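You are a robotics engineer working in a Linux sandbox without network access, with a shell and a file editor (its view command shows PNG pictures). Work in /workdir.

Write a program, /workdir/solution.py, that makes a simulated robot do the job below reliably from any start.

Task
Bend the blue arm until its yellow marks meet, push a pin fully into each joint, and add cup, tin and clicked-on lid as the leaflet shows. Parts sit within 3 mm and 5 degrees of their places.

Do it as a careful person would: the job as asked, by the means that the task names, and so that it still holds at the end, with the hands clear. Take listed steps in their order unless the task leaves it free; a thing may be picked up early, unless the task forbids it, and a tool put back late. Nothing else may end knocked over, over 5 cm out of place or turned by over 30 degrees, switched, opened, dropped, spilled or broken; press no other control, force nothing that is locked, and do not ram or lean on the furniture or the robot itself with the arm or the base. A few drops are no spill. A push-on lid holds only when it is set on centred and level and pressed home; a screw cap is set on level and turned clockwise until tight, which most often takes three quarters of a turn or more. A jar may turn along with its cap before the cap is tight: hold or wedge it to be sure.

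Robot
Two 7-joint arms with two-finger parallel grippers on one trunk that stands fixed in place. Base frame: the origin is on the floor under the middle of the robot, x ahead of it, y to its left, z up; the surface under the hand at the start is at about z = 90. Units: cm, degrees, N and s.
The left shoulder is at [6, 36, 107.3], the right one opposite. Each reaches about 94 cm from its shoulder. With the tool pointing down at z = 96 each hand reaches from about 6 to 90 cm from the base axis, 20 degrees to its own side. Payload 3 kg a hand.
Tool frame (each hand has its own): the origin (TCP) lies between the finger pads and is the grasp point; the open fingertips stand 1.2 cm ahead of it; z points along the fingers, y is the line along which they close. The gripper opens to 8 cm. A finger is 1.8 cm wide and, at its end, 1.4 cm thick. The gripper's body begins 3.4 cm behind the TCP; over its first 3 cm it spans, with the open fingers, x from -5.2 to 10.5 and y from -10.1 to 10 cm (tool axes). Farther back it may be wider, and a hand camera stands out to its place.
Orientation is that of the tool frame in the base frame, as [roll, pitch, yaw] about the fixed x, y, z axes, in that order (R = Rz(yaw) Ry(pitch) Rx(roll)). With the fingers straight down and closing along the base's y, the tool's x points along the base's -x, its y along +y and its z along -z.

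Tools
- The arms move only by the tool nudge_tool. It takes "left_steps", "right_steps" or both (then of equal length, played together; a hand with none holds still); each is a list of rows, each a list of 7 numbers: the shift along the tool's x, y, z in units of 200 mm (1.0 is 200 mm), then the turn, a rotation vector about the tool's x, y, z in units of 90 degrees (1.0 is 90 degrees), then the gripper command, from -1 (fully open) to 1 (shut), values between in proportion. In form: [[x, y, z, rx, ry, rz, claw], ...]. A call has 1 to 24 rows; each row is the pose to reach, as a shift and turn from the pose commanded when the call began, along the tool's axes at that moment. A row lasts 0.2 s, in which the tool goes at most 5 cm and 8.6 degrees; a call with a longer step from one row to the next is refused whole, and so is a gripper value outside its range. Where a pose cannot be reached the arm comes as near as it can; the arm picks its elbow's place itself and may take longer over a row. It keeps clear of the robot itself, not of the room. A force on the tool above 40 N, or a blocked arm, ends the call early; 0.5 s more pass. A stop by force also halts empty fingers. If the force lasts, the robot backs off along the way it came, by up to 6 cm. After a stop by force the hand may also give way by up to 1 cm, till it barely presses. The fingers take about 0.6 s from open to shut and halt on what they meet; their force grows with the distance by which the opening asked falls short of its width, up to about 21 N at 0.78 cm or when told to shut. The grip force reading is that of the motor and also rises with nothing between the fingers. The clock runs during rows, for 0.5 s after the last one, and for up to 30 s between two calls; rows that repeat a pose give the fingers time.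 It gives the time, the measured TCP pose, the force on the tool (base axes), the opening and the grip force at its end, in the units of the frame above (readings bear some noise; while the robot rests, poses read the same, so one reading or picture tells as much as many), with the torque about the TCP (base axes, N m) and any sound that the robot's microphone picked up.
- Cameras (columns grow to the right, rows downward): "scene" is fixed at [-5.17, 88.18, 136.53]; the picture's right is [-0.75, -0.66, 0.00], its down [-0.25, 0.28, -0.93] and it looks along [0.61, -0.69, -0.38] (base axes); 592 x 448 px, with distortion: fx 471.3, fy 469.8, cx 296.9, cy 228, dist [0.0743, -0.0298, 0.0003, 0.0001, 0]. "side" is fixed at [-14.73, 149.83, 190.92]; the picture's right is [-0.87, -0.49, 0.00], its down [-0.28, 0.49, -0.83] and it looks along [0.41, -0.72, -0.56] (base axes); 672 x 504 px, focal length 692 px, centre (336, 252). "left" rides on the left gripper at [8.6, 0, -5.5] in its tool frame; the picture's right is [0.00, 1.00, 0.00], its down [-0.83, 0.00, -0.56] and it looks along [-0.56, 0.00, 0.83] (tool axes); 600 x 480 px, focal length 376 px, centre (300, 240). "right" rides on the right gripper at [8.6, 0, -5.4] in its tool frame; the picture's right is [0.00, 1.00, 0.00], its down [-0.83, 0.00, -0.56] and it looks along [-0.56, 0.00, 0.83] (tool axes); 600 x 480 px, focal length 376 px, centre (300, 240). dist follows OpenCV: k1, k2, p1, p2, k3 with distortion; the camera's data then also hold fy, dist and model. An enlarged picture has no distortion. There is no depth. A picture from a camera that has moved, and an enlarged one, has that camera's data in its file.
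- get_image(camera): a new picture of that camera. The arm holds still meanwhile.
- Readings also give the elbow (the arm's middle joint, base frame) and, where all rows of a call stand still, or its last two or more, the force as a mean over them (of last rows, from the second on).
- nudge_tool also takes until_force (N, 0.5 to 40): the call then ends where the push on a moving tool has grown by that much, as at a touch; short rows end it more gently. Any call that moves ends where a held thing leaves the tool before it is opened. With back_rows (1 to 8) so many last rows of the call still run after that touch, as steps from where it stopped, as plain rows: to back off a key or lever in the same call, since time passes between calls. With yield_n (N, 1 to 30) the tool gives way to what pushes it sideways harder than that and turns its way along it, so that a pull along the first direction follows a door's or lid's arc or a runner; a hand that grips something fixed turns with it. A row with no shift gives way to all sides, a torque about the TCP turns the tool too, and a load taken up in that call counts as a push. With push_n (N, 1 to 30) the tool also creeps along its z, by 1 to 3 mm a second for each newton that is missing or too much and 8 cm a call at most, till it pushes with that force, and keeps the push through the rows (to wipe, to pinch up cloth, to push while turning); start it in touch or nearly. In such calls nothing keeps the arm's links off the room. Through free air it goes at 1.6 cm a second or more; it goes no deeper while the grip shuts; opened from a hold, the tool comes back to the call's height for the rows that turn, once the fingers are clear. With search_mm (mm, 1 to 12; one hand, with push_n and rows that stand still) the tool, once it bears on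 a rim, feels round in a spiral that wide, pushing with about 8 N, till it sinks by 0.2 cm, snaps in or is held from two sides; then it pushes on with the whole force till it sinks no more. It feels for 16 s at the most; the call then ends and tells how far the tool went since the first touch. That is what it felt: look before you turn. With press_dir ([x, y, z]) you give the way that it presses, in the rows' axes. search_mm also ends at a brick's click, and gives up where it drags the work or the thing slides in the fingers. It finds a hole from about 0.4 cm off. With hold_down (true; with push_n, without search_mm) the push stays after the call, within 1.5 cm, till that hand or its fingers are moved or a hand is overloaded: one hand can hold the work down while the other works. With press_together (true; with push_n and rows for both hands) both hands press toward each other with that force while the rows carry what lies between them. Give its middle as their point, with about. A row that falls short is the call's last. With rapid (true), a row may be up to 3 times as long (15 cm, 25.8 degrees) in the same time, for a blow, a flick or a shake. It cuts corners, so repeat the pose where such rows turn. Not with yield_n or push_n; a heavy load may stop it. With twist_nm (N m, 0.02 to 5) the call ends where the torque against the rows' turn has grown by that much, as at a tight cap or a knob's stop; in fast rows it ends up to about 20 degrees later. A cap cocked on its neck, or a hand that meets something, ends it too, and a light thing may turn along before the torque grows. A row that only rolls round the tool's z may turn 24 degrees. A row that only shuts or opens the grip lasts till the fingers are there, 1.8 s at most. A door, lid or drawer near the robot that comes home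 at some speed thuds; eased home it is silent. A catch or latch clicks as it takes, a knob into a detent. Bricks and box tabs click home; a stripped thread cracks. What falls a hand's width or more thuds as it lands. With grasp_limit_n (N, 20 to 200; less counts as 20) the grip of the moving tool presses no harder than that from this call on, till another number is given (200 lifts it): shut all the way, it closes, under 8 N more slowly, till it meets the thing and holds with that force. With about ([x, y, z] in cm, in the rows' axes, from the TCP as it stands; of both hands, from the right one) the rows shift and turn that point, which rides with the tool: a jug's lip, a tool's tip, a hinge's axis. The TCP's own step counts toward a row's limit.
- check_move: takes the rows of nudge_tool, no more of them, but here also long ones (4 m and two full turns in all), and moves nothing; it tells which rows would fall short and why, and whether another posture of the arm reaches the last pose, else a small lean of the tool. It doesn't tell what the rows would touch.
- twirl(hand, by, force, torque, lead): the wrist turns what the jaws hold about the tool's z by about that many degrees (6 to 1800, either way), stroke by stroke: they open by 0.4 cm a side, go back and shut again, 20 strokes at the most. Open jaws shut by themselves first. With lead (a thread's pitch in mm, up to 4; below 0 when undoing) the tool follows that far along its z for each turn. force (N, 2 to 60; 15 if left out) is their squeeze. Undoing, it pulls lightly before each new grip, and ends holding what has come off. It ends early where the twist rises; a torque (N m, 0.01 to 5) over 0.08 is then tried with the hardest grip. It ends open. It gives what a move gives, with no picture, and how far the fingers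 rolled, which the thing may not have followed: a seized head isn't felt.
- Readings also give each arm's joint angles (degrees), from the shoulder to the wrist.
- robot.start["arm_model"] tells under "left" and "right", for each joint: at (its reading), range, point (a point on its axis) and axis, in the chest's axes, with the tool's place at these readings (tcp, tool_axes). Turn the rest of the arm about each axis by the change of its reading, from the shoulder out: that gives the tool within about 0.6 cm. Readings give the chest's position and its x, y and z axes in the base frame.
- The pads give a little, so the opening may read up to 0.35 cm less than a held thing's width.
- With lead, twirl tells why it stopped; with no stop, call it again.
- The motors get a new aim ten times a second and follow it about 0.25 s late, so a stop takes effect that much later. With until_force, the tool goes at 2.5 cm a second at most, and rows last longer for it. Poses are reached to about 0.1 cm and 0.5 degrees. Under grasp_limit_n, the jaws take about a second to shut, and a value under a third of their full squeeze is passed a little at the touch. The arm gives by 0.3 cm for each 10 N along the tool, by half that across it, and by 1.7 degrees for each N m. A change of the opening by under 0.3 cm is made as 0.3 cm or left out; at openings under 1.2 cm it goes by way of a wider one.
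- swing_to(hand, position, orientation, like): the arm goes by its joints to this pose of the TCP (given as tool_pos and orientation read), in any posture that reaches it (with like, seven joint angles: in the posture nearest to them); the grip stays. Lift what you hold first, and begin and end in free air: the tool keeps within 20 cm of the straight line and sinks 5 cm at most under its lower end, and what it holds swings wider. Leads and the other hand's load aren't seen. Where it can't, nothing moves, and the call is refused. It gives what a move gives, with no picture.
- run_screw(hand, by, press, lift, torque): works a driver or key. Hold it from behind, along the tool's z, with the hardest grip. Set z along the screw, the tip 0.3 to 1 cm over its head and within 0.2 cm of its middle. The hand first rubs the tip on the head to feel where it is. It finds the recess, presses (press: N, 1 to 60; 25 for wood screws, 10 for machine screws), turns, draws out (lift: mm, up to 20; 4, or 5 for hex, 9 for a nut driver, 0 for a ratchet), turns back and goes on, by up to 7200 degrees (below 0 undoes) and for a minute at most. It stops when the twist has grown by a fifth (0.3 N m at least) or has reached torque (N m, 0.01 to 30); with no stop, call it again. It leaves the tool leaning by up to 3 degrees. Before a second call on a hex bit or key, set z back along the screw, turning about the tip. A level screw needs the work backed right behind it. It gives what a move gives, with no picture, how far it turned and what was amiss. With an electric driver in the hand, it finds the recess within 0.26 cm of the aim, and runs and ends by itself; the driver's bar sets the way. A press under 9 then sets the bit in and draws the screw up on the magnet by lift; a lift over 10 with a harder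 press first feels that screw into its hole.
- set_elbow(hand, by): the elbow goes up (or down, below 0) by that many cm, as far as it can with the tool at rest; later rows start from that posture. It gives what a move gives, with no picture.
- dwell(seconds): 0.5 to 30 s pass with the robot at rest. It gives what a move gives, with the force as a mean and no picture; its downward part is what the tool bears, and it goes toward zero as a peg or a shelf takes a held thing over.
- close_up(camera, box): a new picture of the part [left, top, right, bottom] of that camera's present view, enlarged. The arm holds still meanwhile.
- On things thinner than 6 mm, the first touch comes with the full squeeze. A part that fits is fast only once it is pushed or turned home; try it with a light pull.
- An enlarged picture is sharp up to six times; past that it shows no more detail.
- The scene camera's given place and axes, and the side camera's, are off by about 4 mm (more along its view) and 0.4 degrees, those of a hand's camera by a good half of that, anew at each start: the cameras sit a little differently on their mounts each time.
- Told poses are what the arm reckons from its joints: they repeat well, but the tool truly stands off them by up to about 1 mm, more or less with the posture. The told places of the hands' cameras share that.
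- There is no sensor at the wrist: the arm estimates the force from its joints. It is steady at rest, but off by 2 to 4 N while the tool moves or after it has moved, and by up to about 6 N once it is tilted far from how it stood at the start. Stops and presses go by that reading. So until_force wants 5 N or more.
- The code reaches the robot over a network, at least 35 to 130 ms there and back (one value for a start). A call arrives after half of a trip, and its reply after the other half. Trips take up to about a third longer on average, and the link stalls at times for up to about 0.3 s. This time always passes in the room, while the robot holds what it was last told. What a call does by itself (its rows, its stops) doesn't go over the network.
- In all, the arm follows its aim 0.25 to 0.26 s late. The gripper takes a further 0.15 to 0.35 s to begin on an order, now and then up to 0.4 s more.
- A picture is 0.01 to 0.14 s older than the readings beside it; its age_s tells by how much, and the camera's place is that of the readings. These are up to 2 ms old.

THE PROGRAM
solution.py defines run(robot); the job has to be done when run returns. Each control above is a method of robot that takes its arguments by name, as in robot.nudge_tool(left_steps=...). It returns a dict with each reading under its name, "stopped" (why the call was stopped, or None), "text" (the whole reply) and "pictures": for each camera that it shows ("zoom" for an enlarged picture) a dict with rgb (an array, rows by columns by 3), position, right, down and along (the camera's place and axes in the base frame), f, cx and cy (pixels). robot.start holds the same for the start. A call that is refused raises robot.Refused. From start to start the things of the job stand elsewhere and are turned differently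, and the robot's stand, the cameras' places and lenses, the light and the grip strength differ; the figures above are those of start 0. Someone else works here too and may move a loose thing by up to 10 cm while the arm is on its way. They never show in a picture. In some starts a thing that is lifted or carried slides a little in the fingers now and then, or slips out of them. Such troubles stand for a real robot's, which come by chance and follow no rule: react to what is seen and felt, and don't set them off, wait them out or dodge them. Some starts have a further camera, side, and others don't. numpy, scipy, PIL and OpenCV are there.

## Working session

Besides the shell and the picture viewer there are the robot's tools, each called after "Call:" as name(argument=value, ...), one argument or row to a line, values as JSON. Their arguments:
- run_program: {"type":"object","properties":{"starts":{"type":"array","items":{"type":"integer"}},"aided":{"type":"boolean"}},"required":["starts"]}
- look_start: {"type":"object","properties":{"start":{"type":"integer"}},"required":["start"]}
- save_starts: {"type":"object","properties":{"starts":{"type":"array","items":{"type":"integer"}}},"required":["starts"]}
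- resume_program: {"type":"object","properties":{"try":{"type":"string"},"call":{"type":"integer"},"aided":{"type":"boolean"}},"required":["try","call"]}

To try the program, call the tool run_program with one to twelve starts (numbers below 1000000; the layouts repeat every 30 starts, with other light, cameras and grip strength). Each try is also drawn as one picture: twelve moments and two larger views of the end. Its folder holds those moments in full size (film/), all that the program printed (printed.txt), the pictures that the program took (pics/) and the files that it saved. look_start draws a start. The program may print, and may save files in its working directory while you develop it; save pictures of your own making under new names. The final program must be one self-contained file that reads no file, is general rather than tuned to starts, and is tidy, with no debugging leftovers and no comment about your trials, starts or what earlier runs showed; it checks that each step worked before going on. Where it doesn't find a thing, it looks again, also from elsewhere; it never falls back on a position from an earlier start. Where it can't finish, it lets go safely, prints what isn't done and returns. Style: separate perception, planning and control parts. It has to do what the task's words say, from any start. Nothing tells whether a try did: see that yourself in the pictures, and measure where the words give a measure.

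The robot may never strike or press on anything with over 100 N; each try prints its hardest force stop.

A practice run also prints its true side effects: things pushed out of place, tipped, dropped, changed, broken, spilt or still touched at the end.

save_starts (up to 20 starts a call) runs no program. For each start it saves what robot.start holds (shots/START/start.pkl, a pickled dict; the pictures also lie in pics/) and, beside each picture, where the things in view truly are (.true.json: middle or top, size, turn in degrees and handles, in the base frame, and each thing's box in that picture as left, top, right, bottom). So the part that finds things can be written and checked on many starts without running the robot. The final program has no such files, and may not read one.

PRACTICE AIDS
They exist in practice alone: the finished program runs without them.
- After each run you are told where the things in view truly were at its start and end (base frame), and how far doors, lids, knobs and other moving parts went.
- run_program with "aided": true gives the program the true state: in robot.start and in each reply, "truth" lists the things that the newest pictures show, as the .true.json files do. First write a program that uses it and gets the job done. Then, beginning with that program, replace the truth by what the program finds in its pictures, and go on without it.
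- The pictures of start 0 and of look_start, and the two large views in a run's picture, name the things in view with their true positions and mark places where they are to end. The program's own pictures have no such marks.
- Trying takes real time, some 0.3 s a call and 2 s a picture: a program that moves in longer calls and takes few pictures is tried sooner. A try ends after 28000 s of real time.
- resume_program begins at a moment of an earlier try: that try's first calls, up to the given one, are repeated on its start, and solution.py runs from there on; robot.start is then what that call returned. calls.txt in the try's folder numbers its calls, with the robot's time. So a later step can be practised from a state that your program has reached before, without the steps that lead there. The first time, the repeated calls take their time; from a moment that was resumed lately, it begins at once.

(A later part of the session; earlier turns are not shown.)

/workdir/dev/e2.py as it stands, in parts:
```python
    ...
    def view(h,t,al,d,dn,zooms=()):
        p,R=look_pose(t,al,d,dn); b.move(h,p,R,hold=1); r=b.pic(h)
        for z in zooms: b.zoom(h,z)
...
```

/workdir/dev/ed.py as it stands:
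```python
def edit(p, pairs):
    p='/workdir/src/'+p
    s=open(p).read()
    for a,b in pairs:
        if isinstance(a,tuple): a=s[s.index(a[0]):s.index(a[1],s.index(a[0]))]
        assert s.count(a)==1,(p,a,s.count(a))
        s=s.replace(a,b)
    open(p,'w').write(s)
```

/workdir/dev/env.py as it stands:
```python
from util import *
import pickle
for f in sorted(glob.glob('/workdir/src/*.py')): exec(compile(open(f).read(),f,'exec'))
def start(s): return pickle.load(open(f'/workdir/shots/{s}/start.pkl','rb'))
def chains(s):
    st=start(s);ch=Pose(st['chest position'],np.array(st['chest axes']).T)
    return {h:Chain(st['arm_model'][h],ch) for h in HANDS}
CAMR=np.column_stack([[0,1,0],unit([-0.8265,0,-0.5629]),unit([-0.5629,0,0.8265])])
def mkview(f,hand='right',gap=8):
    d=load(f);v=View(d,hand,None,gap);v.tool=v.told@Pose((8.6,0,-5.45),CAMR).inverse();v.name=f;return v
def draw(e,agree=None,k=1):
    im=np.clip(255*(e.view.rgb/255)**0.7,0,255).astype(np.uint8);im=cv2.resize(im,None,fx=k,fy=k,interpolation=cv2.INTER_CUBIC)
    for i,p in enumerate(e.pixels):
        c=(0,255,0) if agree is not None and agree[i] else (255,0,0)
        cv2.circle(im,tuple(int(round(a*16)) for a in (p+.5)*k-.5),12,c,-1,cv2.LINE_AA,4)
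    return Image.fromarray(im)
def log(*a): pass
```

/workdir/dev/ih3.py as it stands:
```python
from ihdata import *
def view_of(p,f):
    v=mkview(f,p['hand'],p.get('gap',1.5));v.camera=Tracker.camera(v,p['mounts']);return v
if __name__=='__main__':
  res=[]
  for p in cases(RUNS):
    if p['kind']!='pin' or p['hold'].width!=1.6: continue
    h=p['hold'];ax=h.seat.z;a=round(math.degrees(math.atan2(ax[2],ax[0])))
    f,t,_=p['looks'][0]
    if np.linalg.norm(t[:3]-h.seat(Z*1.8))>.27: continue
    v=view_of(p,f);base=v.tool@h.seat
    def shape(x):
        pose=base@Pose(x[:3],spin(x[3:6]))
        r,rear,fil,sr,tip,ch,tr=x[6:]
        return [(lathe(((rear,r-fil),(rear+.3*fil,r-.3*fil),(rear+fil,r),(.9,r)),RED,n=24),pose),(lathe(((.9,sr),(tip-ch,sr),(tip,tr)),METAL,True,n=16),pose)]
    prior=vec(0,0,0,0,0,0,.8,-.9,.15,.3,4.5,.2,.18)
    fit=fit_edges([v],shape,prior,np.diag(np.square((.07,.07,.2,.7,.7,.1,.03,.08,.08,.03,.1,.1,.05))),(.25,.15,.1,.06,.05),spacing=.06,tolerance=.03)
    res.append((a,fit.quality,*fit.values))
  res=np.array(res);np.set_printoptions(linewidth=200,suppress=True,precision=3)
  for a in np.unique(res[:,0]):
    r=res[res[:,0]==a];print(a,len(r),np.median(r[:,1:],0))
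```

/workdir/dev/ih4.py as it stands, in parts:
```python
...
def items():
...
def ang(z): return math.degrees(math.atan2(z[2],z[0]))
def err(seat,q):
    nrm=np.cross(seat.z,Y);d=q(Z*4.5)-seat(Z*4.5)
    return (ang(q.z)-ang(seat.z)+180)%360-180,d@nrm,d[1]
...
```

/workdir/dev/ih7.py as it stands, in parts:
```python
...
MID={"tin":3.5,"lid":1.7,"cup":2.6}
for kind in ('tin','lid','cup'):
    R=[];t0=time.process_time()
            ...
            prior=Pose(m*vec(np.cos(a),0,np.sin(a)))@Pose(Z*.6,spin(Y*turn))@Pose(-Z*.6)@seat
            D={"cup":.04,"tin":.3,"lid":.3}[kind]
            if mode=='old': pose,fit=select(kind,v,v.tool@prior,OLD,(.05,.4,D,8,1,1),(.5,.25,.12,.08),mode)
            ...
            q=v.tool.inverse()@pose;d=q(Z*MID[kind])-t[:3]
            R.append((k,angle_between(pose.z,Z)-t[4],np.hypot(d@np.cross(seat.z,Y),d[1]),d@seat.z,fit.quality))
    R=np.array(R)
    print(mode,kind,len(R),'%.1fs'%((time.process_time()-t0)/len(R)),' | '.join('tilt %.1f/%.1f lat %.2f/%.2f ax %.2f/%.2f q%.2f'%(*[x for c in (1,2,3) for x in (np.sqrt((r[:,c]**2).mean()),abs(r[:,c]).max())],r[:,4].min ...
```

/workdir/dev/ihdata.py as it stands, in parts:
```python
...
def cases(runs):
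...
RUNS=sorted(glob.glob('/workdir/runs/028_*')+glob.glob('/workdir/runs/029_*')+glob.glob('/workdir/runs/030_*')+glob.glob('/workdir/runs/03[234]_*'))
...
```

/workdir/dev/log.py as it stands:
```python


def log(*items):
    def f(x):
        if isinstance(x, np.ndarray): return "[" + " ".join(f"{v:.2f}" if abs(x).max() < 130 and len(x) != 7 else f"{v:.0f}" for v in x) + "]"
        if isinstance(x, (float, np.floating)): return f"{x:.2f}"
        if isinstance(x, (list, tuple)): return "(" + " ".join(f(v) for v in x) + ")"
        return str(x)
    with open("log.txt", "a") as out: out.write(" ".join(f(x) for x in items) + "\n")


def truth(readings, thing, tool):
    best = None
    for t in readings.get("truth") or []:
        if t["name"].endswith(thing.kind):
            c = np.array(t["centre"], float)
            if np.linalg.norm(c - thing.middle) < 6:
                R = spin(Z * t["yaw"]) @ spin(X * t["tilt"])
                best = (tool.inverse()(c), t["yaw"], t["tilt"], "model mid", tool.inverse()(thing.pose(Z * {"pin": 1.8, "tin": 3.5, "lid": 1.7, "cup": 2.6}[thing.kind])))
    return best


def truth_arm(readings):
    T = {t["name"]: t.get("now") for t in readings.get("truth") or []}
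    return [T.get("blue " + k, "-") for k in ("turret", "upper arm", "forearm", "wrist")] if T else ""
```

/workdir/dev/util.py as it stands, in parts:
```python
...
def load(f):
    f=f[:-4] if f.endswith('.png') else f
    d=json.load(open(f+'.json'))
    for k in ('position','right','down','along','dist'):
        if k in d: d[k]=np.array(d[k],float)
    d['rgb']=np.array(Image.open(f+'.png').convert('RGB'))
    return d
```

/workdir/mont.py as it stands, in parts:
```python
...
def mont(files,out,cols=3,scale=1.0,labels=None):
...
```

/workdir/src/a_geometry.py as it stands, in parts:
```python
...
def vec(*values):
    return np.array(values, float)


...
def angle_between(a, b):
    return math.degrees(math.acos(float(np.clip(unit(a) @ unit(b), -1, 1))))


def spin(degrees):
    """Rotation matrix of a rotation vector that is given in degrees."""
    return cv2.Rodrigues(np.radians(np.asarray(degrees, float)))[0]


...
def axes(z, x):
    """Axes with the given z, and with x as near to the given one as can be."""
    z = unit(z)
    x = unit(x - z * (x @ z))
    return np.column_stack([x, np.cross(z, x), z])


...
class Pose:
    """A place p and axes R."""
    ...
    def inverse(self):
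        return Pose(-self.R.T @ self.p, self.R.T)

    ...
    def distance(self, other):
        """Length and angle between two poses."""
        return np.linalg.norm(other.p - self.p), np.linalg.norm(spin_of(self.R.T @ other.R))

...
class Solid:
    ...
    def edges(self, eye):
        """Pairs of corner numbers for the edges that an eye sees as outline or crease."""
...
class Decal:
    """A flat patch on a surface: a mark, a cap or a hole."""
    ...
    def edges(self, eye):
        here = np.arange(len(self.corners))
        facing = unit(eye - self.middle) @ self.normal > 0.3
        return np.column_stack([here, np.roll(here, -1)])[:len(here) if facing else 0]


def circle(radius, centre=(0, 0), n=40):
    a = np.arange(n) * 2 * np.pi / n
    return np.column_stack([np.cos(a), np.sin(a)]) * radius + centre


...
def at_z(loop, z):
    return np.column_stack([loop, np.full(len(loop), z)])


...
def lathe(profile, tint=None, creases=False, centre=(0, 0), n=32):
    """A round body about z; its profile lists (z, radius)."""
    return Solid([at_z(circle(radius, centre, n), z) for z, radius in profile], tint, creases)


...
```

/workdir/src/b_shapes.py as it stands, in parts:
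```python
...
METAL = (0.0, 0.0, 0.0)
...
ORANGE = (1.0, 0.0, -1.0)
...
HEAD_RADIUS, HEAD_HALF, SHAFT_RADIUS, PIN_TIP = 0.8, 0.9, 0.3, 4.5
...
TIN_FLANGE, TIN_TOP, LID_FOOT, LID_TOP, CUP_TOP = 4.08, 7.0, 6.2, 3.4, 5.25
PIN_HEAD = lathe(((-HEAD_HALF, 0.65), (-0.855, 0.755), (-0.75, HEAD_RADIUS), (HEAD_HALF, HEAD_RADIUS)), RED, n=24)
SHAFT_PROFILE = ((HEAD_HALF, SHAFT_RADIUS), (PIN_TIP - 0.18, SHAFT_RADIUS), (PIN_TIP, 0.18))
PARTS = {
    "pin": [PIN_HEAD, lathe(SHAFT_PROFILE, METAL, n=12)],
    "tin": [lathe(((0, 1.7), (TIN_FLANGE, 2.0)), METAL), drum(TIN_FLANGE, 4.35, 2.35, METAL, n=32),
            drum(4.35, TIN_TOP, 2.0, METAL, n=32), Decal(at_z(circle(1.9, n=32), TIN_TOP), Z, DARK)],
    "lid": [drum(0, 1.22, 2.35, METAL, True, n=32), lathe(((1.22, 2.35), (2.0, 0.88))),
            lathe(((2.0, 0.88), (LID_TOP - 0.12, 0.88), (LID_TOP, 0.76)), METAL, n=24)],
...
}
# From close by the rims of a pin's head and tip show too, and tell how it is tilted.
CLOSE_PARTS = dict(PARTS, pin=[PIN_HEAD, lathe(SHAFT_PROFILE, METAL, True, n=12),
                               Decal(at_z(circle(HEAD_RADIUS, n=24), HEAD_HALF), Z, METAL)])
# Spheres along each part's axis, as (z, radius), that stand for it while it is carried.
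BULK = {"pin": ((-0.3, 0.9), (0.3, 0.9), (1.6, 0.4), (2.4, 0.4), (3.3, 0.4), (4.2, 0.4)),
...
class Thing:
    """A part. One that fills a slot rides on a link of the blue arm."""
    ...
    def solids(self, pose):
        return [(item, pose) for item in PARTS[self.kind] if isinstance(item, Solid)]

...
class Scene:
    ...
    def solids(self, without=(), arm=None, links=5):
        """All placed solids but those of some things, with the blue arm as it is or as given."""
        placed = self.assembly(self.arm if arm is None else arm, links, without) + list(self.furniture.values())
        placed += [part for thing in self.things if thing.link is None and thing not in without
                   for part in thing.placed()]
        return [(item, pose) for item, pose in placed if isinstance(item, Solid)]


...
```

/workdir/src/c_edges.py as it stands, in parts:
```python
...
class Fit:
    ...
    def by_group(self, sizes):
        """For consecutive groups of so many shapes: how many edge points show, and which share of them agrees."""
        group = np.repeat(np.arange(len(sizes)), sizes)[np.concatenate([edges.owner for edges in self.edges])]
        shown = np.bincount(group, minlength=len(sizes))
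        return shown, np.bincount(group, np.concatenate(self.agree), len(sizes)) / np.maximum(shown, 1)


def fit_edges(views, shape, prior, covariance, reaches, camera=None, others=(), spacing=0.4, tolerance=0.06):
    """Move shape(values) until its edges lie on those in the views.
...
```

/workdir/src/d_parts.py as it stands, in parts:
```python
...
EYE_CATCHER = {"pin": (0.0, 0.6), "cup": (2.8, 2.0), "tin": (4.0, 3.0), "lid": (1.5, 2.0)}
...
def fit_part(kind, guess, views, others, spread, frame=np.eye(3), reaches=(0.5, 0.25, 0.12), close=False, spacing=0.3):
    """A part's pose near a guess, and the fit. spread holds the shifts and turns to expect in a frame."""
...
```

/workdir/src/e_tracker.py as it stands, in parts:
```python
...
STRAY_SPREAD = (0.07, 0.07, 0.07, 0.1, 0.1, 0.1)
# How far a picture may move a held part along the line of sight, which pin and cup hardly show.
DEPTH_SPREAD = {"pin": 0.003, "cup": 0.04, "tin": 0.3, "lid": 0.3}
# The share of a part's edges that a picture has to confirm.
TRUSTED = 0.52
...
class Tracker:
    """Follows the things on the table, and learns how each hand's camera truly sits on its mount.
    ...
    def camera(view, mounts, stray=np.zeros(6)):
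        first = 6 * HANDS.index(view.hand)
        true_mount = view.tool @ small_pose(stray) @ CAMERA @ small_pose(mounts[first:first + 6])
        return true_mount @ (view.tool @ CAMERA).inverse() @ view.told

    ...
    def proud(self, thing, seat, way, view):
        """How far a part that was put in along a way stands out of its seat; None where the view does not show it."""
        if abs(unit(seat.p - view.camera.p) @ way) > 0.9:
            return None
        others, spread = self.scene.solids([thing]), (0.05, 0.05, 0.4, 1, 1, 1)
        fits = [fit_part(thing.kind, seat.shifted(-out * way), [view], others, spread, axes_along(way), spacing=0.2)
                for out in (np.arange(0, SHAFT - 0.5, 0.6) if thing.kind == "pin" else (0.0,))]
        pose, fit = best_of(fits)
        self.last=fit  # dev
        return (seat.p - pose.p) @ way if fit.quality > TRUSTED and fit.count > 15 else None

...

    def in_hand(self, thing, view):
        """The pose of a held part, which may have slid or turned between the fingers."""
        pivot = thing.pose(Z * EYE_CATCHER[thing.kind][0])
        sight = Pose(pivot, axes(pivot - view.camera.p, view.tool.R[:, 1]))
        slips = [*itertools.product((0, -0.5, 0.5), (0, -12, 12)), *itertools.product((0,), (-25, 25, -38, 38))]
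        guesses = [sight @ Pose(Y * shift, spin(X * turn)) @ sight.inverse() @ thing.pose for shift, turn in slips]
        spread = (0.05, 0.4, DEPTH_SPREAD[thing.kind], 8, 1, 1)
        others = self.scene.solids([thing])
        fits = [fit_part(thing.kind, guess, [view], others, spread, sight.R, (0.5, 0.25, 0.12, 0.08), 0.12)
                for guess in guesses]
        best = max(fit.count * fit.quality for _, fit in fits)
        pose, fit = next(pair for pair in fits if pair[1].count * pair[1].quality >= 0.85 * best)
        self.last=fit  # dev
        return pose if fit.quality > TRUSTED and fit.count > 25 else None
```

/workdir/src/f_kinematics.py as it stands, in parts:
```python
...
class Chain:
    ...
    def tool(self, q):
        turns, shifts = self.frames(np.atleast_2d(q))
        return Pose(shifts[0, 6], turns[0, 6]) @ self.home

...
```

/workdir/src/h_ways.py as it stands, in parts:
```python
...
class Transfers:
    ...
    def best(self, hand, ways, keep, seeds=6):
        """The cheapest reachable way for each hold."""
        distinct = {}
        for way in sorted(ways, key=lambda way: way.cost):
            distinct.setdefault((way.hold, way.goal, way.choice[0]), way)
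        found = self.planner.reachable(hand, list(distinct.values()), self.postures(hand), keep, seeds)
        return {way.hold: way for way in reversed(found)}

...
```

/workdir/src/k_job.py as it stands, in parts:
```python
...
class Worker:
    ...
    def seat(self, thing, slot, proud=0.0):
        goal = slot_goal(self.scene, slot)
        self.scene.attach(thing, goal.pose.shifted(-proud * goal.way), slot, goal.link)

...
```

View /tmp/m.png

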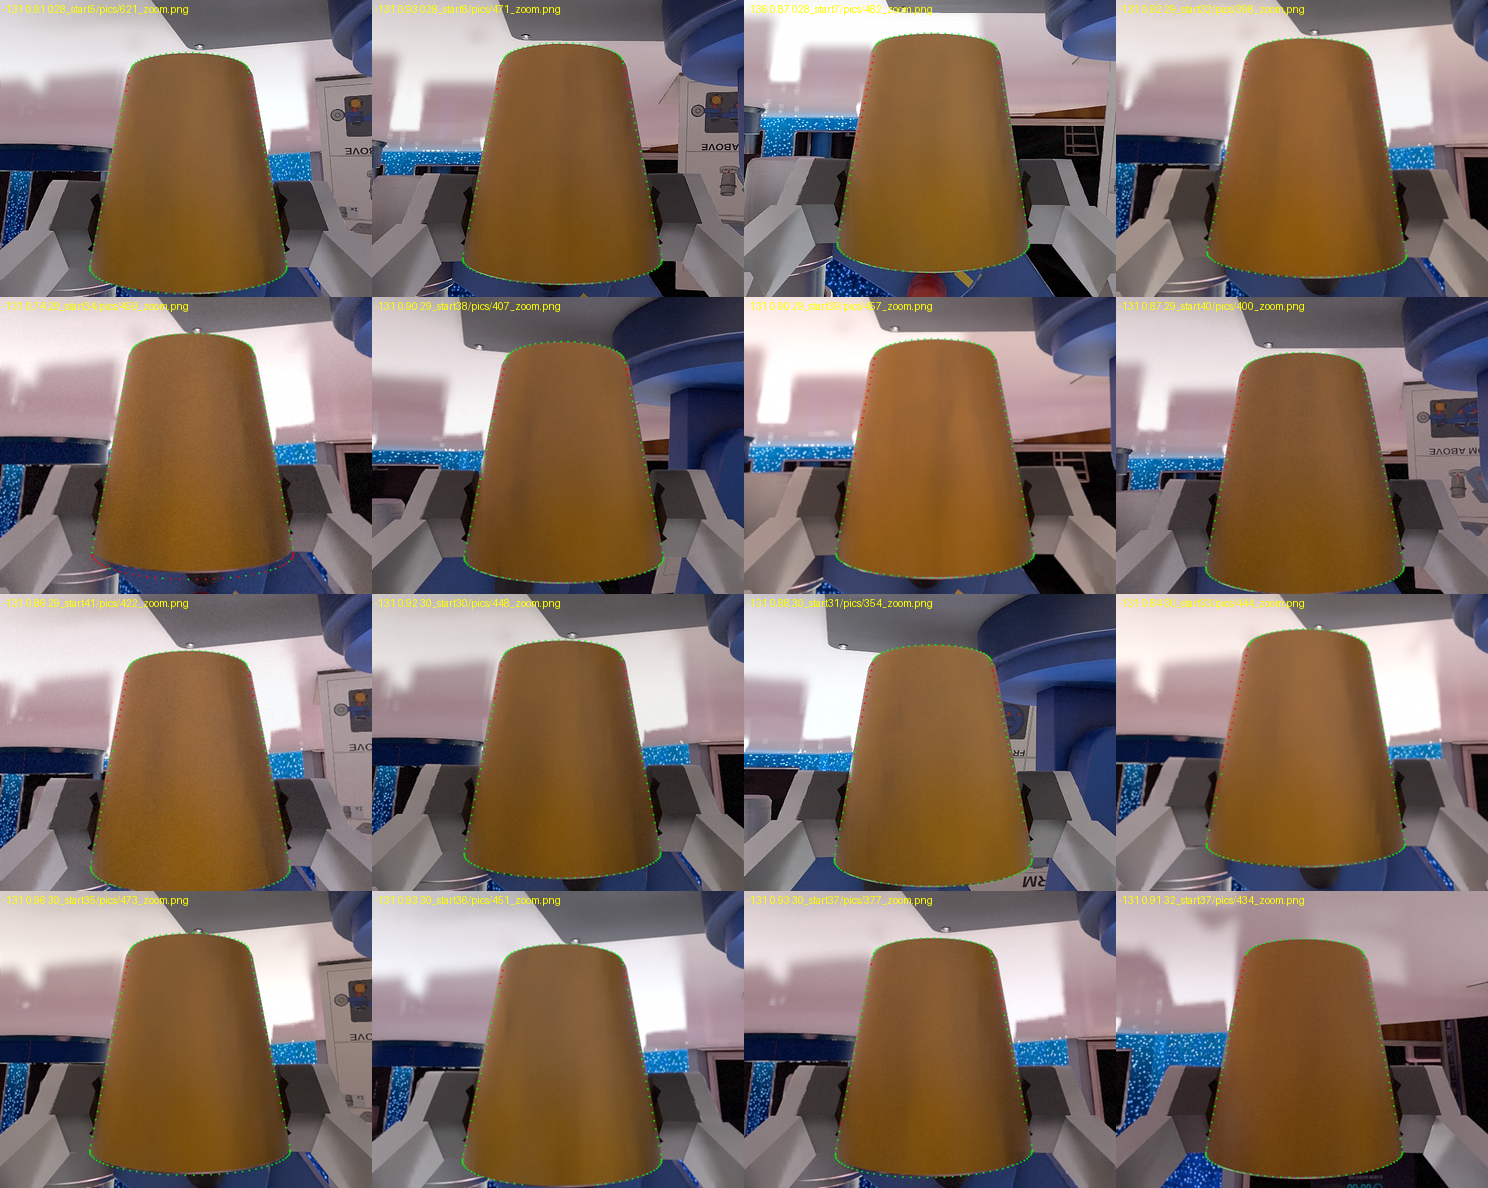

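```bash
cd /workdir/dev; cat > ih9.py <<'EOF'
from ih3 import *
res=[]
for p in cases(RUNS):
    if p['kind']!='cup': continue
    h=p['hold']
    for f,t,_ in p['looks'][:2]:
        if t is None or t[4]>1 or np.linalg.norm(t[:3]-h.seat(Z*2.6))>.25: continue
        v=view_of(p,f);base=v.tool@h.seat
        def shape(x):
            pose=base@Pose(x[:3],spin(x[3:6]))
            r0,fil,r1,top=x[6:]
            return [(lathe(((0,r0-fil),(.3*fil,r0-.3*fil),(fil,r0),(top,r1)),ORANGE),pose)]
        prior=vec(0,0,0,0,0,0,1.88,.2,2.54,5.25)
        fit=fit_edges([v],shape,prior,np.diag(np.square((.05,.05,.1,.4,.4,.1,.1,.15,.1,.15))),(.25,.15,.1,.06,.05),spacing=.1,tolerance=.04)
        res.append((fit.quality,*fit.values))
res=np.array(res);np.set_printoptions(linewidth=200,suppress=True,precision=3)
print(len(res),np.median(res,0),res.std(0),sep='\n')
EOF
python3 ih9.py
```

```text
35
[ 0.996  0.007 -0.006 -0.067  0.065  0.044 -0.     1.882  0.201  2.555  5.24 ]
[0.006 0.004 0.041 0.045 0.235 0.038 0.    0.009 0.019 0.013 0.022]
```

```bash
cd /workdir/dev; python3 - <<'EOF'
from ed import edit
edit('b_shapes.py', [
 (('# From close by the rims', '# Spheres along each'), '''# The parts in the detail that a close look shows, and that tells how they are tilted.
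CLOSE_PARTS = dict(PARTS, cup=[lathe(((0, 1.68), (0.06, 1.82), (0.2, 1.88), (CUP_TOP, 2.555)), ORANGE)],
                   pin=[PIN_HEAD, lathe(SHAFT_PROFILE, METAL, True, n=12),
                        Decal(at_z(circle(HEAD_RADIUS, n=24), HEAD_HALF), Z, METAL)])
'''),
])
s=open('ih7.py').read()
s=s.replace('''D={"cup":.04,"tin":.3,"lid":.3}[kind]''','''D={"cup":float(sys.argv[2]),"tin":.3,"lid":.3}[kind]''').replace("for kind in ('tin','lid','cup'):","for kind in sys.argv[3:]:")
s=s.replace("    R=np.array(R)\n","    R=np.array(R)\n").replace("            R.append(","            if abs(angle_between(pose.z,Z)-t[4])>5: print(f,k,m,turn,t,angle_between(pose.z,Z),fit.quality)\n            R.append(")
open('ih7.py','w').write(s)
EOF
export OMP_NUM_THREADS=1 OPENBLAS_NUM_THREADS=1; (python3 ih7.py new 0.04 cup tin & (python3 ih7.py new 0.12 cup; python3 ih7.py new 0.3 cup); wait)
```

```text
new cup 60 2.8s tilt 0.3/0.6 lat 0.10/0.17 ax 0.13/0.24 q1.00 | tilt 0.4/0.6 lat 0.10/0.17 ax 0.13/0.25 q0.99 | tilt 0.4/0.7 lat 0.10/0.17 ax 0.13/0.25 q0.97
/workdir/runs/028_start5/pics/621_zoom.png 1 0.38199073273015394 -0.0 [ 1.28e+00  1.00e-01  1.30e+00 -1.29e+02  0.00e+00] 5.264192208963583 0.6882352941176471
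/workdir/runs/034_start37/pics/398_zoom.png 1 0.43899175482381636 -0.0 [ 1.18e+00  7.00e-02  1.37e+00 -1.07e+02  1.00e+00] 6.922034403600433 0.8979591836734694
new cup 60 2.9s tilt 0.3/0.6 lat 0.10/0.17 ax 0.13/0.24 q1.00 | tilt 2.4/5.9 lat 0.19/0.41 ax 0.21/0.70 q0.65 | tilt 2.1/4.5 lat 0.20/0.46 ax 0.13/0.25 q0.69
new cup 60 2.4s tilt 0.3/0.6 lat 0.10/0.17 ax 0.13/0.25 q1.00 | tilt 0.3/0.6 lat 0.10/0.17 ax 0.13/0.25 q1.00 | tilt 0.3/0.7 lat 0.10/0.17 ax 0.13/0.25 q0.99
/workdir/runs/032_start37/pics/320_zoom.png 2 0.07727405503539632 17.49076774070346 [ -2.2    0.11   1.01 100.     2.  ] 15.291997227627682 0.9789473684210527
new tin 54 3.4s tilt 0.4/1.0 lat 0.10/0.15 ax 0.16/0.30 q0.90 | tilt 0.4/1.1 lat 0.10/0.16 ax 0.16/0.30 q0.90 | tilt 3.2/13.3 lat 0.21/0.79 ax 0.16/0.30 q0.90
```

```bash
cd /workdir/dev; python3 - <<'EOF'
from ed import edit
edit('e_tracker.py', [
 (('# How far a picture may move a held part', "# The share of a part's edges"), '''# Shifts and turns that a part may have made between the fingers, the least first.
SLIPS = sorted(itertools.product((0, -0.25, 0.25, -0.5, 0.5), (0, -10, 10, -20, 20, -30, 30)),
               key=lambda slip: 30 * abs(slip[0]) + abs(slip[1]))
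'''),
 (('    def in_hand(self, thing, view):', '        self.last=fit  # dev\n        return pose if fit.quality > TRUSTED and fit.count > 25'), '''    def in_hand(self, thing, view):
        """The pose of a held part: the least slip among those that explain its outline best. None if none does."""
        pivot = thing.pose(Z * EYE_CATCHER[thing.kind][0])
        sight = Pose(pivot, axes(pivot - view.camera.p, view.tool.R[:, 1]))
        guesses = [sight @ Pose(Y * shift, spin(X * turn)) @ sight.inverse() @ thing.pose for shift, turn in SLIPS]
        others = self.scene.solids([thing])
        fits = [fit_part(thing.kind, guess, [view], others, (0.05, 0.3, 0.2, 8, 1, 1), sight.R,
                         (0.2, 0.12, 0.08, 0.06), close=True, spacing=0.12) for guess in guesses]
        scores = np.array([fit.length * fit.quality ** 8 for _, fit in fits])
        pose, fit = fits[np.argmax(scores >= 0.8 * scores.max())]
'''),
])
EOF
cat > ih10.py <<'EOF'
from ih4 import *
I=items();np.set_printoptions(linewidth=200,suppress=True,precision=2)
seed=int(sys.argv[1]);rng=np.random.default_rng(seed)
I=[i for k,i in enumerate(I) if round(ang(i[2].z))%360 not in (165,180) or k%3==seed]
I+=I[-2:]*3
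tr=Tracker();tr.scene.arm=vec(200,0,90,0,0,0,0,0)
for kind in ('none','shift','turn'):
  R=[]
  for p,f,seat in I:
    p=dict(p,mounts=p['mounts']+rng.normal(size=12)*.02*seed)
    v=view_of(p,f)
    a=rng.uniform(0,2*np.pi);m=rng.uniform(.2,.5) if kind=='shift' else rng.uniform(0,.15)*(kind=='turn');t=rng.choice([-1,1])*rng.uniform(6,28) if kind=='turn' else 0
    prior=Pose(seat.p+m*vec(np.cos(a),0,np.sin(a)),spin(Y*t)@seat.R)
    pose=tr.in_hand(Thing('pin',v.tool@prior),v)
    R.append((*err(seat,v.tool.inverse()@pose),tr.last.quality))
    if abs(R[-1][1])>.3: print(kind,round(ang(seat.z)),f,np.array(R[-1]))
  R=np.array(R)
  print('%s %d %.1f/%.1f tip %.2f/%.2f y %.2f/%.2f q%.2f'%(kind,len(R),*[x for c in (0,1,2) for x in (np.sqrt((R[:,c]**2).mean()),abs(R[:,c]).max())],R[:,3].min()),flush=True)
EOF
export OMP_NUM_THREADS=1 OPENBLAS_NUM_THREADS=1; (python3 ih10.py 0 & python3 ih10.py 1; wait)
```

```text
none 81 0.7/2.2 tip 0.07/0.20 y 0.06/0.16 q0.93
none 165 /workdir/runs/029_start41/pics/262_zoom.png [-26.45  -2.23  -0.06   0.97]
none 81 3.1/26.5 tip 0.26/2.23 y 0.06/0.15 q0.93
shift 81 1.0/5.1 tip 0.08/0.28 y 0.06/0.16 q0.93
shift 165 /workdir/runs/029_start32/pics/138_zoom.png [-27.86  -2.55   0.02   1.  ]
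shift 81 3.2/27.9 tip 0.29/2.55 y 0.06/0.15 q0.93
Still running in the background as job /tmp/bash_jobs.1000/948587756b86 (pid 9341).
```

```bash
cd /workdir/dev; cat > ih11.py <<'EOF'
from ih4 import *
I=items();np.set_printoptions(linewidth=200,suppress=True,precision=2)
ims=[];lab=[]
for name in ('029_start41/pics/262','029_start32/pics/138'):
    p,f,seat=[i for i in I if name in i[1]][0]
    v=view_of(p,f);prior=v.tool@seat
    sight=Pose(prior.p,axes(prior.p-v.camera.p,v.tool.R[:,1]));out=[]
    for s,t in SLIPS:
        pose,fit=fit_part('pin',sight@Pose(Y*s,spin(X*t))@sight.inverse()@prior,[v],[],(.05,.3,.2,8,1,1),sight.R,(.2,.12,.08,.06),True,.12)
        out.append((fit.length*fit.quality**8,s,t,err(seat,v.tool.inverse()@pose)[0],fit))
    first=out[0];out.sort(key=lambda o:-o[0]);bad=[o for o in out if abs(o[3])>15][0]
    for o in (first,out[0],bad):
        ims.append(draw(o[4].edges[0],o[4].agree[0]));lab.append('%.0f s%.2f t%d err %.1f q%.2f len %.0f'%(*o[:4],o[4].quality,o[4].length))
mont(ims,'/tmp/m.png',3,0.8,labels=lab)
EOF
python3 ih11.py; cat /tmp/bash_jobs.1000/948587756b86/stdout
```

```text
none 81 0.7/2.2 tip 0.07/0.20 y 0.06/0.16 q0.93
none 165 /workdir/runs/029_start41/pics/262_zoom.png [-26.45  -2.23  -0.06   0.97]
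none 81 3.1/26.5 tip 0.26/2.23 y 0.06/0.15 q0.93
shift 81 1.0/5.1 tip 0.08/0.28 y 0.06/0.16 q0.93
shift 165 /workdir/runs/029_start32/pics/138_zoom.png [-27.86  -2.55   0.02   1.  ]
shift 81 3.2/27.9 tip 0.29/2.55 y 0.06/0.15 q0.93
```

View /tmp/m.png

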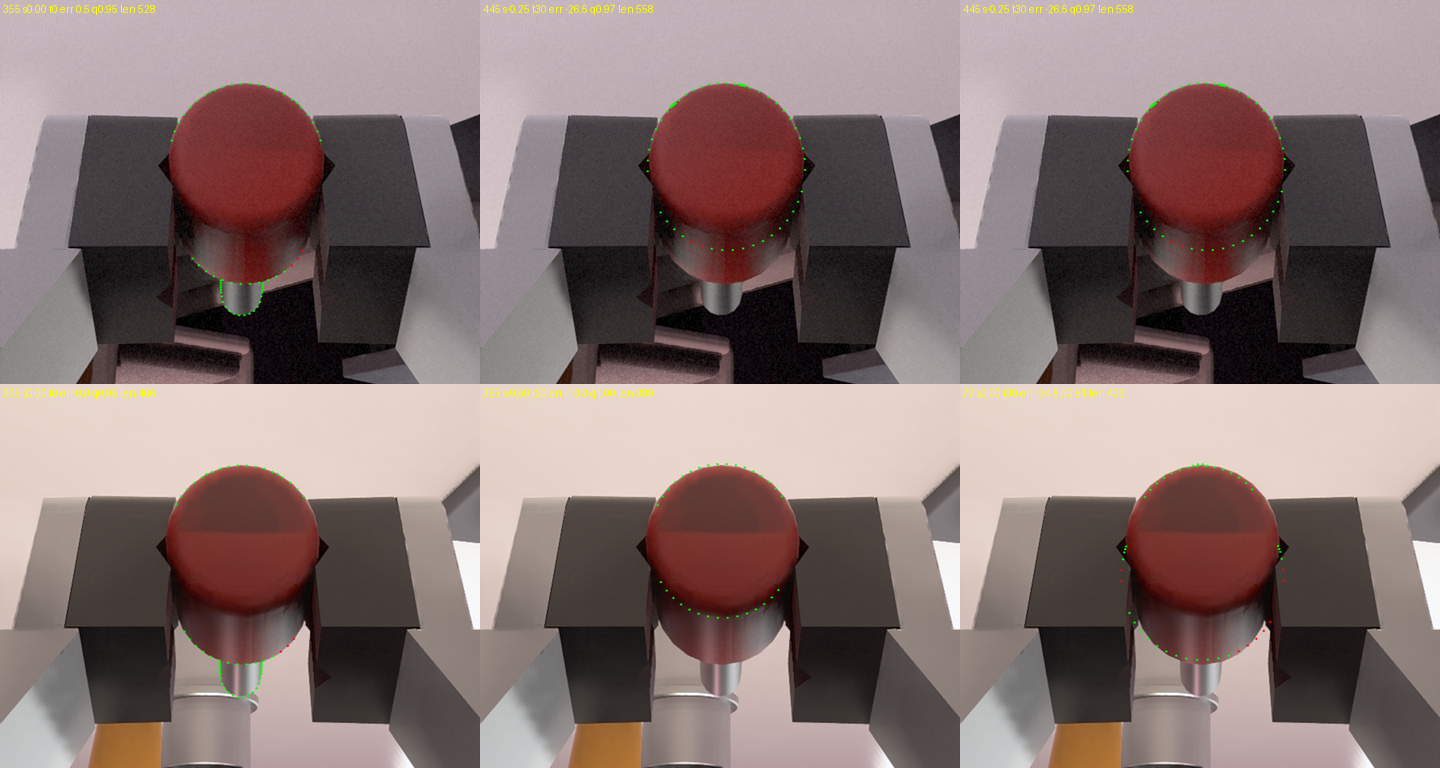

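```bash
cd /workdir/dev; kill -- -$(cat /tmp/bash_jobs.1000/948587756b86/pid) 2>/dev/null; cat > ih12.py <<'EOF'
from ih4 import *
I=items()
seed=int(sys.argv[1]);rng=np.random.default_rng(seed+10)
I=I[seed::2]+I[-2:]*2
out=[]
for p,f,seat in I:
  for kind in ('none','shift','turn'):
    v=view_of(dict(p,mounts=p['mounts']+rng.normal(size=12)*.02),f)
    a=rng.uniform(0,2*np.pi);m=rng.uniform(.2,.5) if kind=='shift' else rng.uniform(0,.15);t=rng.choice([-1,1])*rng.uniform(6,28) if kind=='turn' else rng.normal()*1.5
    prior=v.tool@Pose(seat.p+m*vec(np.cos(a),0,np.sin(a)),spin(Y*t)@seat.R)
    sight=Pose(prior.p,axes(prior.p-v.camera.p,v.tool.R[:,1]));c=[]
    for s,t in SLIPS:
        pose,fit=fit_part('pin',sight@Pose(Y*s,spin(X*t))@sight.inverse()@prior,[v],[],(.05,.3,.15,8,1,1),sight.R,(.2,.12,.08,.06),True,.12)
        sh,sq=fit.by_group([1,1,1])
        c.append((*err(seat,v.tool.inverse()@pose),fit.quality,fit.count,fit.length,sh[1],sq[1],*prior.distance(pose)))
    out.append((round(ang(seat.z))%360,kind,f,np.array(c)))
pickle.dump(out,open(f'/tmp/ihb_{seed}.pkl','wb'))
EOF
export OMP_NUM_THREADS=1 OPENBLAS_NUM_THREADS=1; (python3 ih12.py 0 & python3 ih12.py 1; wait); echo done
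```

```text
done
```

```bash
cd /workdir/dev; cat > ih13.py <<'EOF'
import pickle,numpy as np,glob,itertools
D=sum([pickle.load(open(fn,'rb')) for fn in sorted(glob.glob('/tmp/ihb_*.pkl'))],[])
print(len(D))
def sel(c,k,T,hid,share):
    s=c[:,5]*c[:,3]**k*np.exp(-(c[:,9]/T)**2)*np.where(c[:,6]<8,hid,1)
    return c[np.argmax(s>=share*s.max())]
rows=[]
for k,T,hid,share in itertools.product((4,8,12),(25,35,50,1000),(1,.3),(.8,.9,1)):
    txt=f'{k} {T} {hid} {share} ';tot=0
    for kind,w in (('none',20),('shift',3),('turn',1)):
        R=np.array([sel(d[3],k,T,hid,share) for d in D if d[1]==kind])
        txt+=' | %s %.1f/%.1f tip %.2f/%.2f >.3:%d >.6:%d'%(kind,np.sqrt((R[:,0]**2).mean()),abs(R[:,0]).max(),np.sqrt((R[:,1]**2).mean()),abs(R[:,1]).max(),(abs(R[:,1])>.3).sum(),(abs(R[:,1])>.6).sum())
        tot+=w*((abs(R[:,1])>.3).sum()+3*(abs(R[:,1])>.6).sum())
    rows.append((tot,hid,txt))
for r in sorted(rows)[:14]+[r for r in sorted(rows) if r[1]==1][:6]: print(r[0],r[2])
# margins in the no-slip case
for k,T,hid in ((8,35,1),(8,35,.3),(8,50,.3),(12,35,.3)):
    M=[]
    for d in D:
        if d[1]=='turn': continue
        c=d[3];s=c[:,5]*c[:,3]**k*np.exp(-(c[:,9]/T)**2)*np.where(c[:,6]<8,hid,1)
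        g=abs(c[:,1])<.35;b=abs(c[:,1])>.7
        M.append((s[b].max()/s[g].max(),d[0],d[1]))
    print(k,T,hid,[(round(float(m[0]),2),m[1],m[2][0]) for m in sorted(M)[::-1][:8]])
EOF
python3 ih13.py
```

```text
468
2 12 1000 0.3 0.8  | none 0.7/2.3 tip 0.07/0.24 >.3:0 >.6:0 | shift 1.0/5.9 tip 0.08/0.23 >.3:0 >.6:0 | turn 1.3/8.0 tip 0.10/0.53 >.3:2 >.6:0
3 12 35 0.3 0.9  | none 0.7/2.3 tip 0.07/0.24 >.3:0 >.6:0 | shift 1.0/4.4 tip 0.08/0.20 >.3:0 >.6:0 | turn 1.5/8.0 tip 0.10/0.53 >.3:3 >.6:0
3 12 50 0.3 0.8  | none 0.7/2.3 tip 0.07/0.24 >.3:0 >.6:0 | shift 1.0/5.9 tip 0.08/0.23 >.3:0 >.6:0 | turn 1.4/8.0 tip 0.10/0.53 >.3:3 >.6:0
5 8 1000 0.3 0.8  | none 0.7/2.3 tip 0.07/0.24 >.3:0 >.6:0 | shift 1.1/5.9 tip 0.08/0.35 >.3:1 >.6:0 | turn 1.3/8.0 tip 0.10/0.53 >.3:2 >.6:0
8 8 35 0.3 0.9  | none 0.7/2.3 tip 0.07/0.24 >.3:0 >.6:0 | shift 1.0/4.4 tip 0.07/0.20 >.3:0 >.6:0 | turn 2.0/16.2 tip 0.14/1.18 >.3:5 >.6:1
9 12 35 0.3 0.8  | none 0.7/2.3 tip 0.07/0.24 >.3:0 >.6:0 | shift 1.0/5.9 tip 0.08/0.23 >.3:0 >.6:0 | turn 1.9/13.4 tip 0.14/1.02 >.3:6 >.6:1
12 12 25 0.3 0.8  | none 0.7/2.3 tip 0.07/0.24 >.3:0 >.6:0 | shift 1.0/5.9 tip 0.08/0.23 >.3:0 >.6:0 | turn 2.2/16.2 tip 0.16/1.18 >.3:9 >.6:1
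12 8 50 0.3 0.8  | none 0.7/2.3 tip 0.07/0.24 >.3:0 >.6:0 | shift 1.1/5.9 tip 0.08/0.35 >.3:1 >.6:0 | turn 1.9/13.4 tip 0.14/1.02 >.3:6 >.6:1
13 8 35 0.3 0.8  | none 0.7/2.3 tip 0.07/0.24 >.3:0 >.6:0 | shift 1.1/5.9 tip 0.08/0.35 >.3:1 >.6:0 | turn 2.1/16.2 tip 0.15/1.18 >.3:7 >.6:1
14 4 35 0.3 0.9  | none 0.7/2.3 tip 0.07/0.24 >.3:0 >.6:0 | shift 1.0/5.9 tip 0.08/0.23 >.3:0 >.6:0 | turn 2.4/16.2 tip 0.17/1.18 >.3:11 >.6:1
15 12 25 0.3 0.9  | none 0.7/2.3 tip 0.07/0.24 >.3:0 >.6:0 | shift 1.0/4.4 tip 0.08/0.20 >.3:0 >.6:0 | turn 2.4/16.2 tip 0.16/1.18 >.3:9 >.6:2
18 8 25 0.3 0.9  | none 0.7/2.3 tip 0.07/0.24 >.3:0 >.6:0 | shift 1.0/4.4 tip 0.07/0.20 >.3:0 >.6:0 | turn 2.5/16.2 tip 0.17/1.18 >.3:12 >.6:2
21 12 1000 0.3 0.9  | none 0.9/8.3 tip 0.08/0.53 >.3:1 >.6:0 | shift 1.0/4.4 tip 0.08/0.20 >.3:0 >.6:0 | turn 1.1/6.1 tip 0.09/0.53 >.3:1 >.6:0
21 8 1000 0.3 0.9  | none 0.9/8.3 tip 0.08/0.53 >.3:1 >.6:0 | shift 1.0/4.4 tip 0.08/0.20 >.3:0 >.6:0 | turn 1.1/6.1 tip 0.09/0.53 >.3:1 >.6:0
26 8 1000 1 0.8  | none 0.7/2.3 tip 0.07/0.24 >.3:0 >.6:0 | shift 1.8/17.0 tip 0.16/1.76 >.3:2 >.6:1 | turn 3.6/40.9 tip 0.27/3.03 >.3:5 >.6:2
28 12 50 1 0.8  | none 0.7/2.3 tip 0.07/0.24 >.3:0 >.6:0 | shift 1.7/17.0 tip 0.16/1.76 >.3:1 >.6:1 | turn 3.6/32.5 tip 0.32/2.96 >.3:7 >.6:3
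34 4 35 1 0.9  | none 0.7/2.3 tip 0.07/0.24 >.3:0 >.6:0 | shift 1.2/6.8 tip 0.09/0.48 >.3:1 >.6:0 | turn 4.5/36.2 tip 0.36/2.70 >.3:16 >.6:5
35 12 35 1 0.9  | none 0.7/2.3 tip 0.07/0.24 >.3:0 >.6:0 | shift 1.8/17.0 tip 0.16/1.76 >.3:2 >.6:1 | turn 3.9/32.5 tip 0.34/2.96 >.3:8 >.6:4
35 4 1000 1 0.8  | none 0.8/3.7 tip 0.08/0.43 >.3:1 >.6:0 | shift 1.1/5.9 tip 0.08/0.35 >.3:1 >.6:0 | turn 2.2/13.4 tip 0.15/1.02 >.3:9 >.6:1
37 8 35 1 0.8  | none 0.7/2.3 tip 0.07/0.24 >.3:0 >.6:0 | shift 1.1/5.9 tip 0.08/0.35 >.3:1 >.6:0 | turn 5.3/36.2 tip 0.44/2.96 >.3:13 >.6:7
8 35 1 [(1.18, 165, 's'), (0.88, 165, 's'), (0.75, 165, 's'), (0.73, 165, 's'), (0.73, 15, 's'), (0.68, 165, 's'), (0.67, 165, 'n'), (0.67, 165, 's')]
8 35 0.3 [(0.88, 165, 's'), (0.75, 165, 's'), (0.73, 15, 's'), (0.63, 165, 's'), (0.62, 165, 's'), (0.61, 15, 'n'), (0.6, 30, 'n'), (0.59, 15, 'n')]
8 50 0.3 [(0.94, 165, 's'), (0.81, 165, 's'), (0.74, 15, 's'), (0.69, 165, 's'), (0.68, 165, 's'), (0.67, 15, 'n'), (0.66, 30, 'n'), (0.65, 165, 'n')]
12 35 0.3 [(0.85, 165, 's'), (0.66, 165, 's'), (0.64, 15, 's'), (0.52, 165, 's'), (0.51, 165, 's'), (0.51, 30, 'n'), (0.49, 15, 'n'), (0.49, 165, 'n')]
```

```bash
cd /workdir; ls; ls src; wc -l src/*.py; cat build.sh final.sh; cat dev/ed.py
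```

```text
__pycache__
build.sh
dev
final.sh
mont.py
pics
runs
shots
solution.py
src
start0
tab.py
a_geometry.py
b_shapes.py
c_edges.py
d_find.py
d_parts.py
e_tracker.py
f_kinematics.py
g_motion.py
g_move_looks.py
h_ways.py
j_control.py
k_job.py
   222 src/a_geometry.py
   232 src/b_shapes.py
   224 src/c_edges.py
   103 src/d_find.py
   116 src/d_parts.py
   211 src/e_tracker.py
    64 src/f_kinematics.py
   283 src/g_motion.py
    27 src/g_move_looks.py
   441 src/h_ways.py
   173 src/j_control.py
   492 src/k_job.py
  2588 total
cd /workdir; cat src/*.py dev/log.py > solution.py; python3 -m py_compile solution.py
#!/bin/sh
cd /workdir; cat src/*.py | grep -v '^ *log(\|# dev$' > solution.py
def edit(p, pairs):
    p='/workdir/src/'+p
    s=open(p).read()
    for a,b in pairs:
        if isinstance(a,tuple): a=s[s.index(a[0]):s.index(a[1],s.index(a[0]))]
        assert s.count(a)==1,(p,a,s.count(a))
        s=s.replace(a,b)
    open(p,'w').write(s)
```

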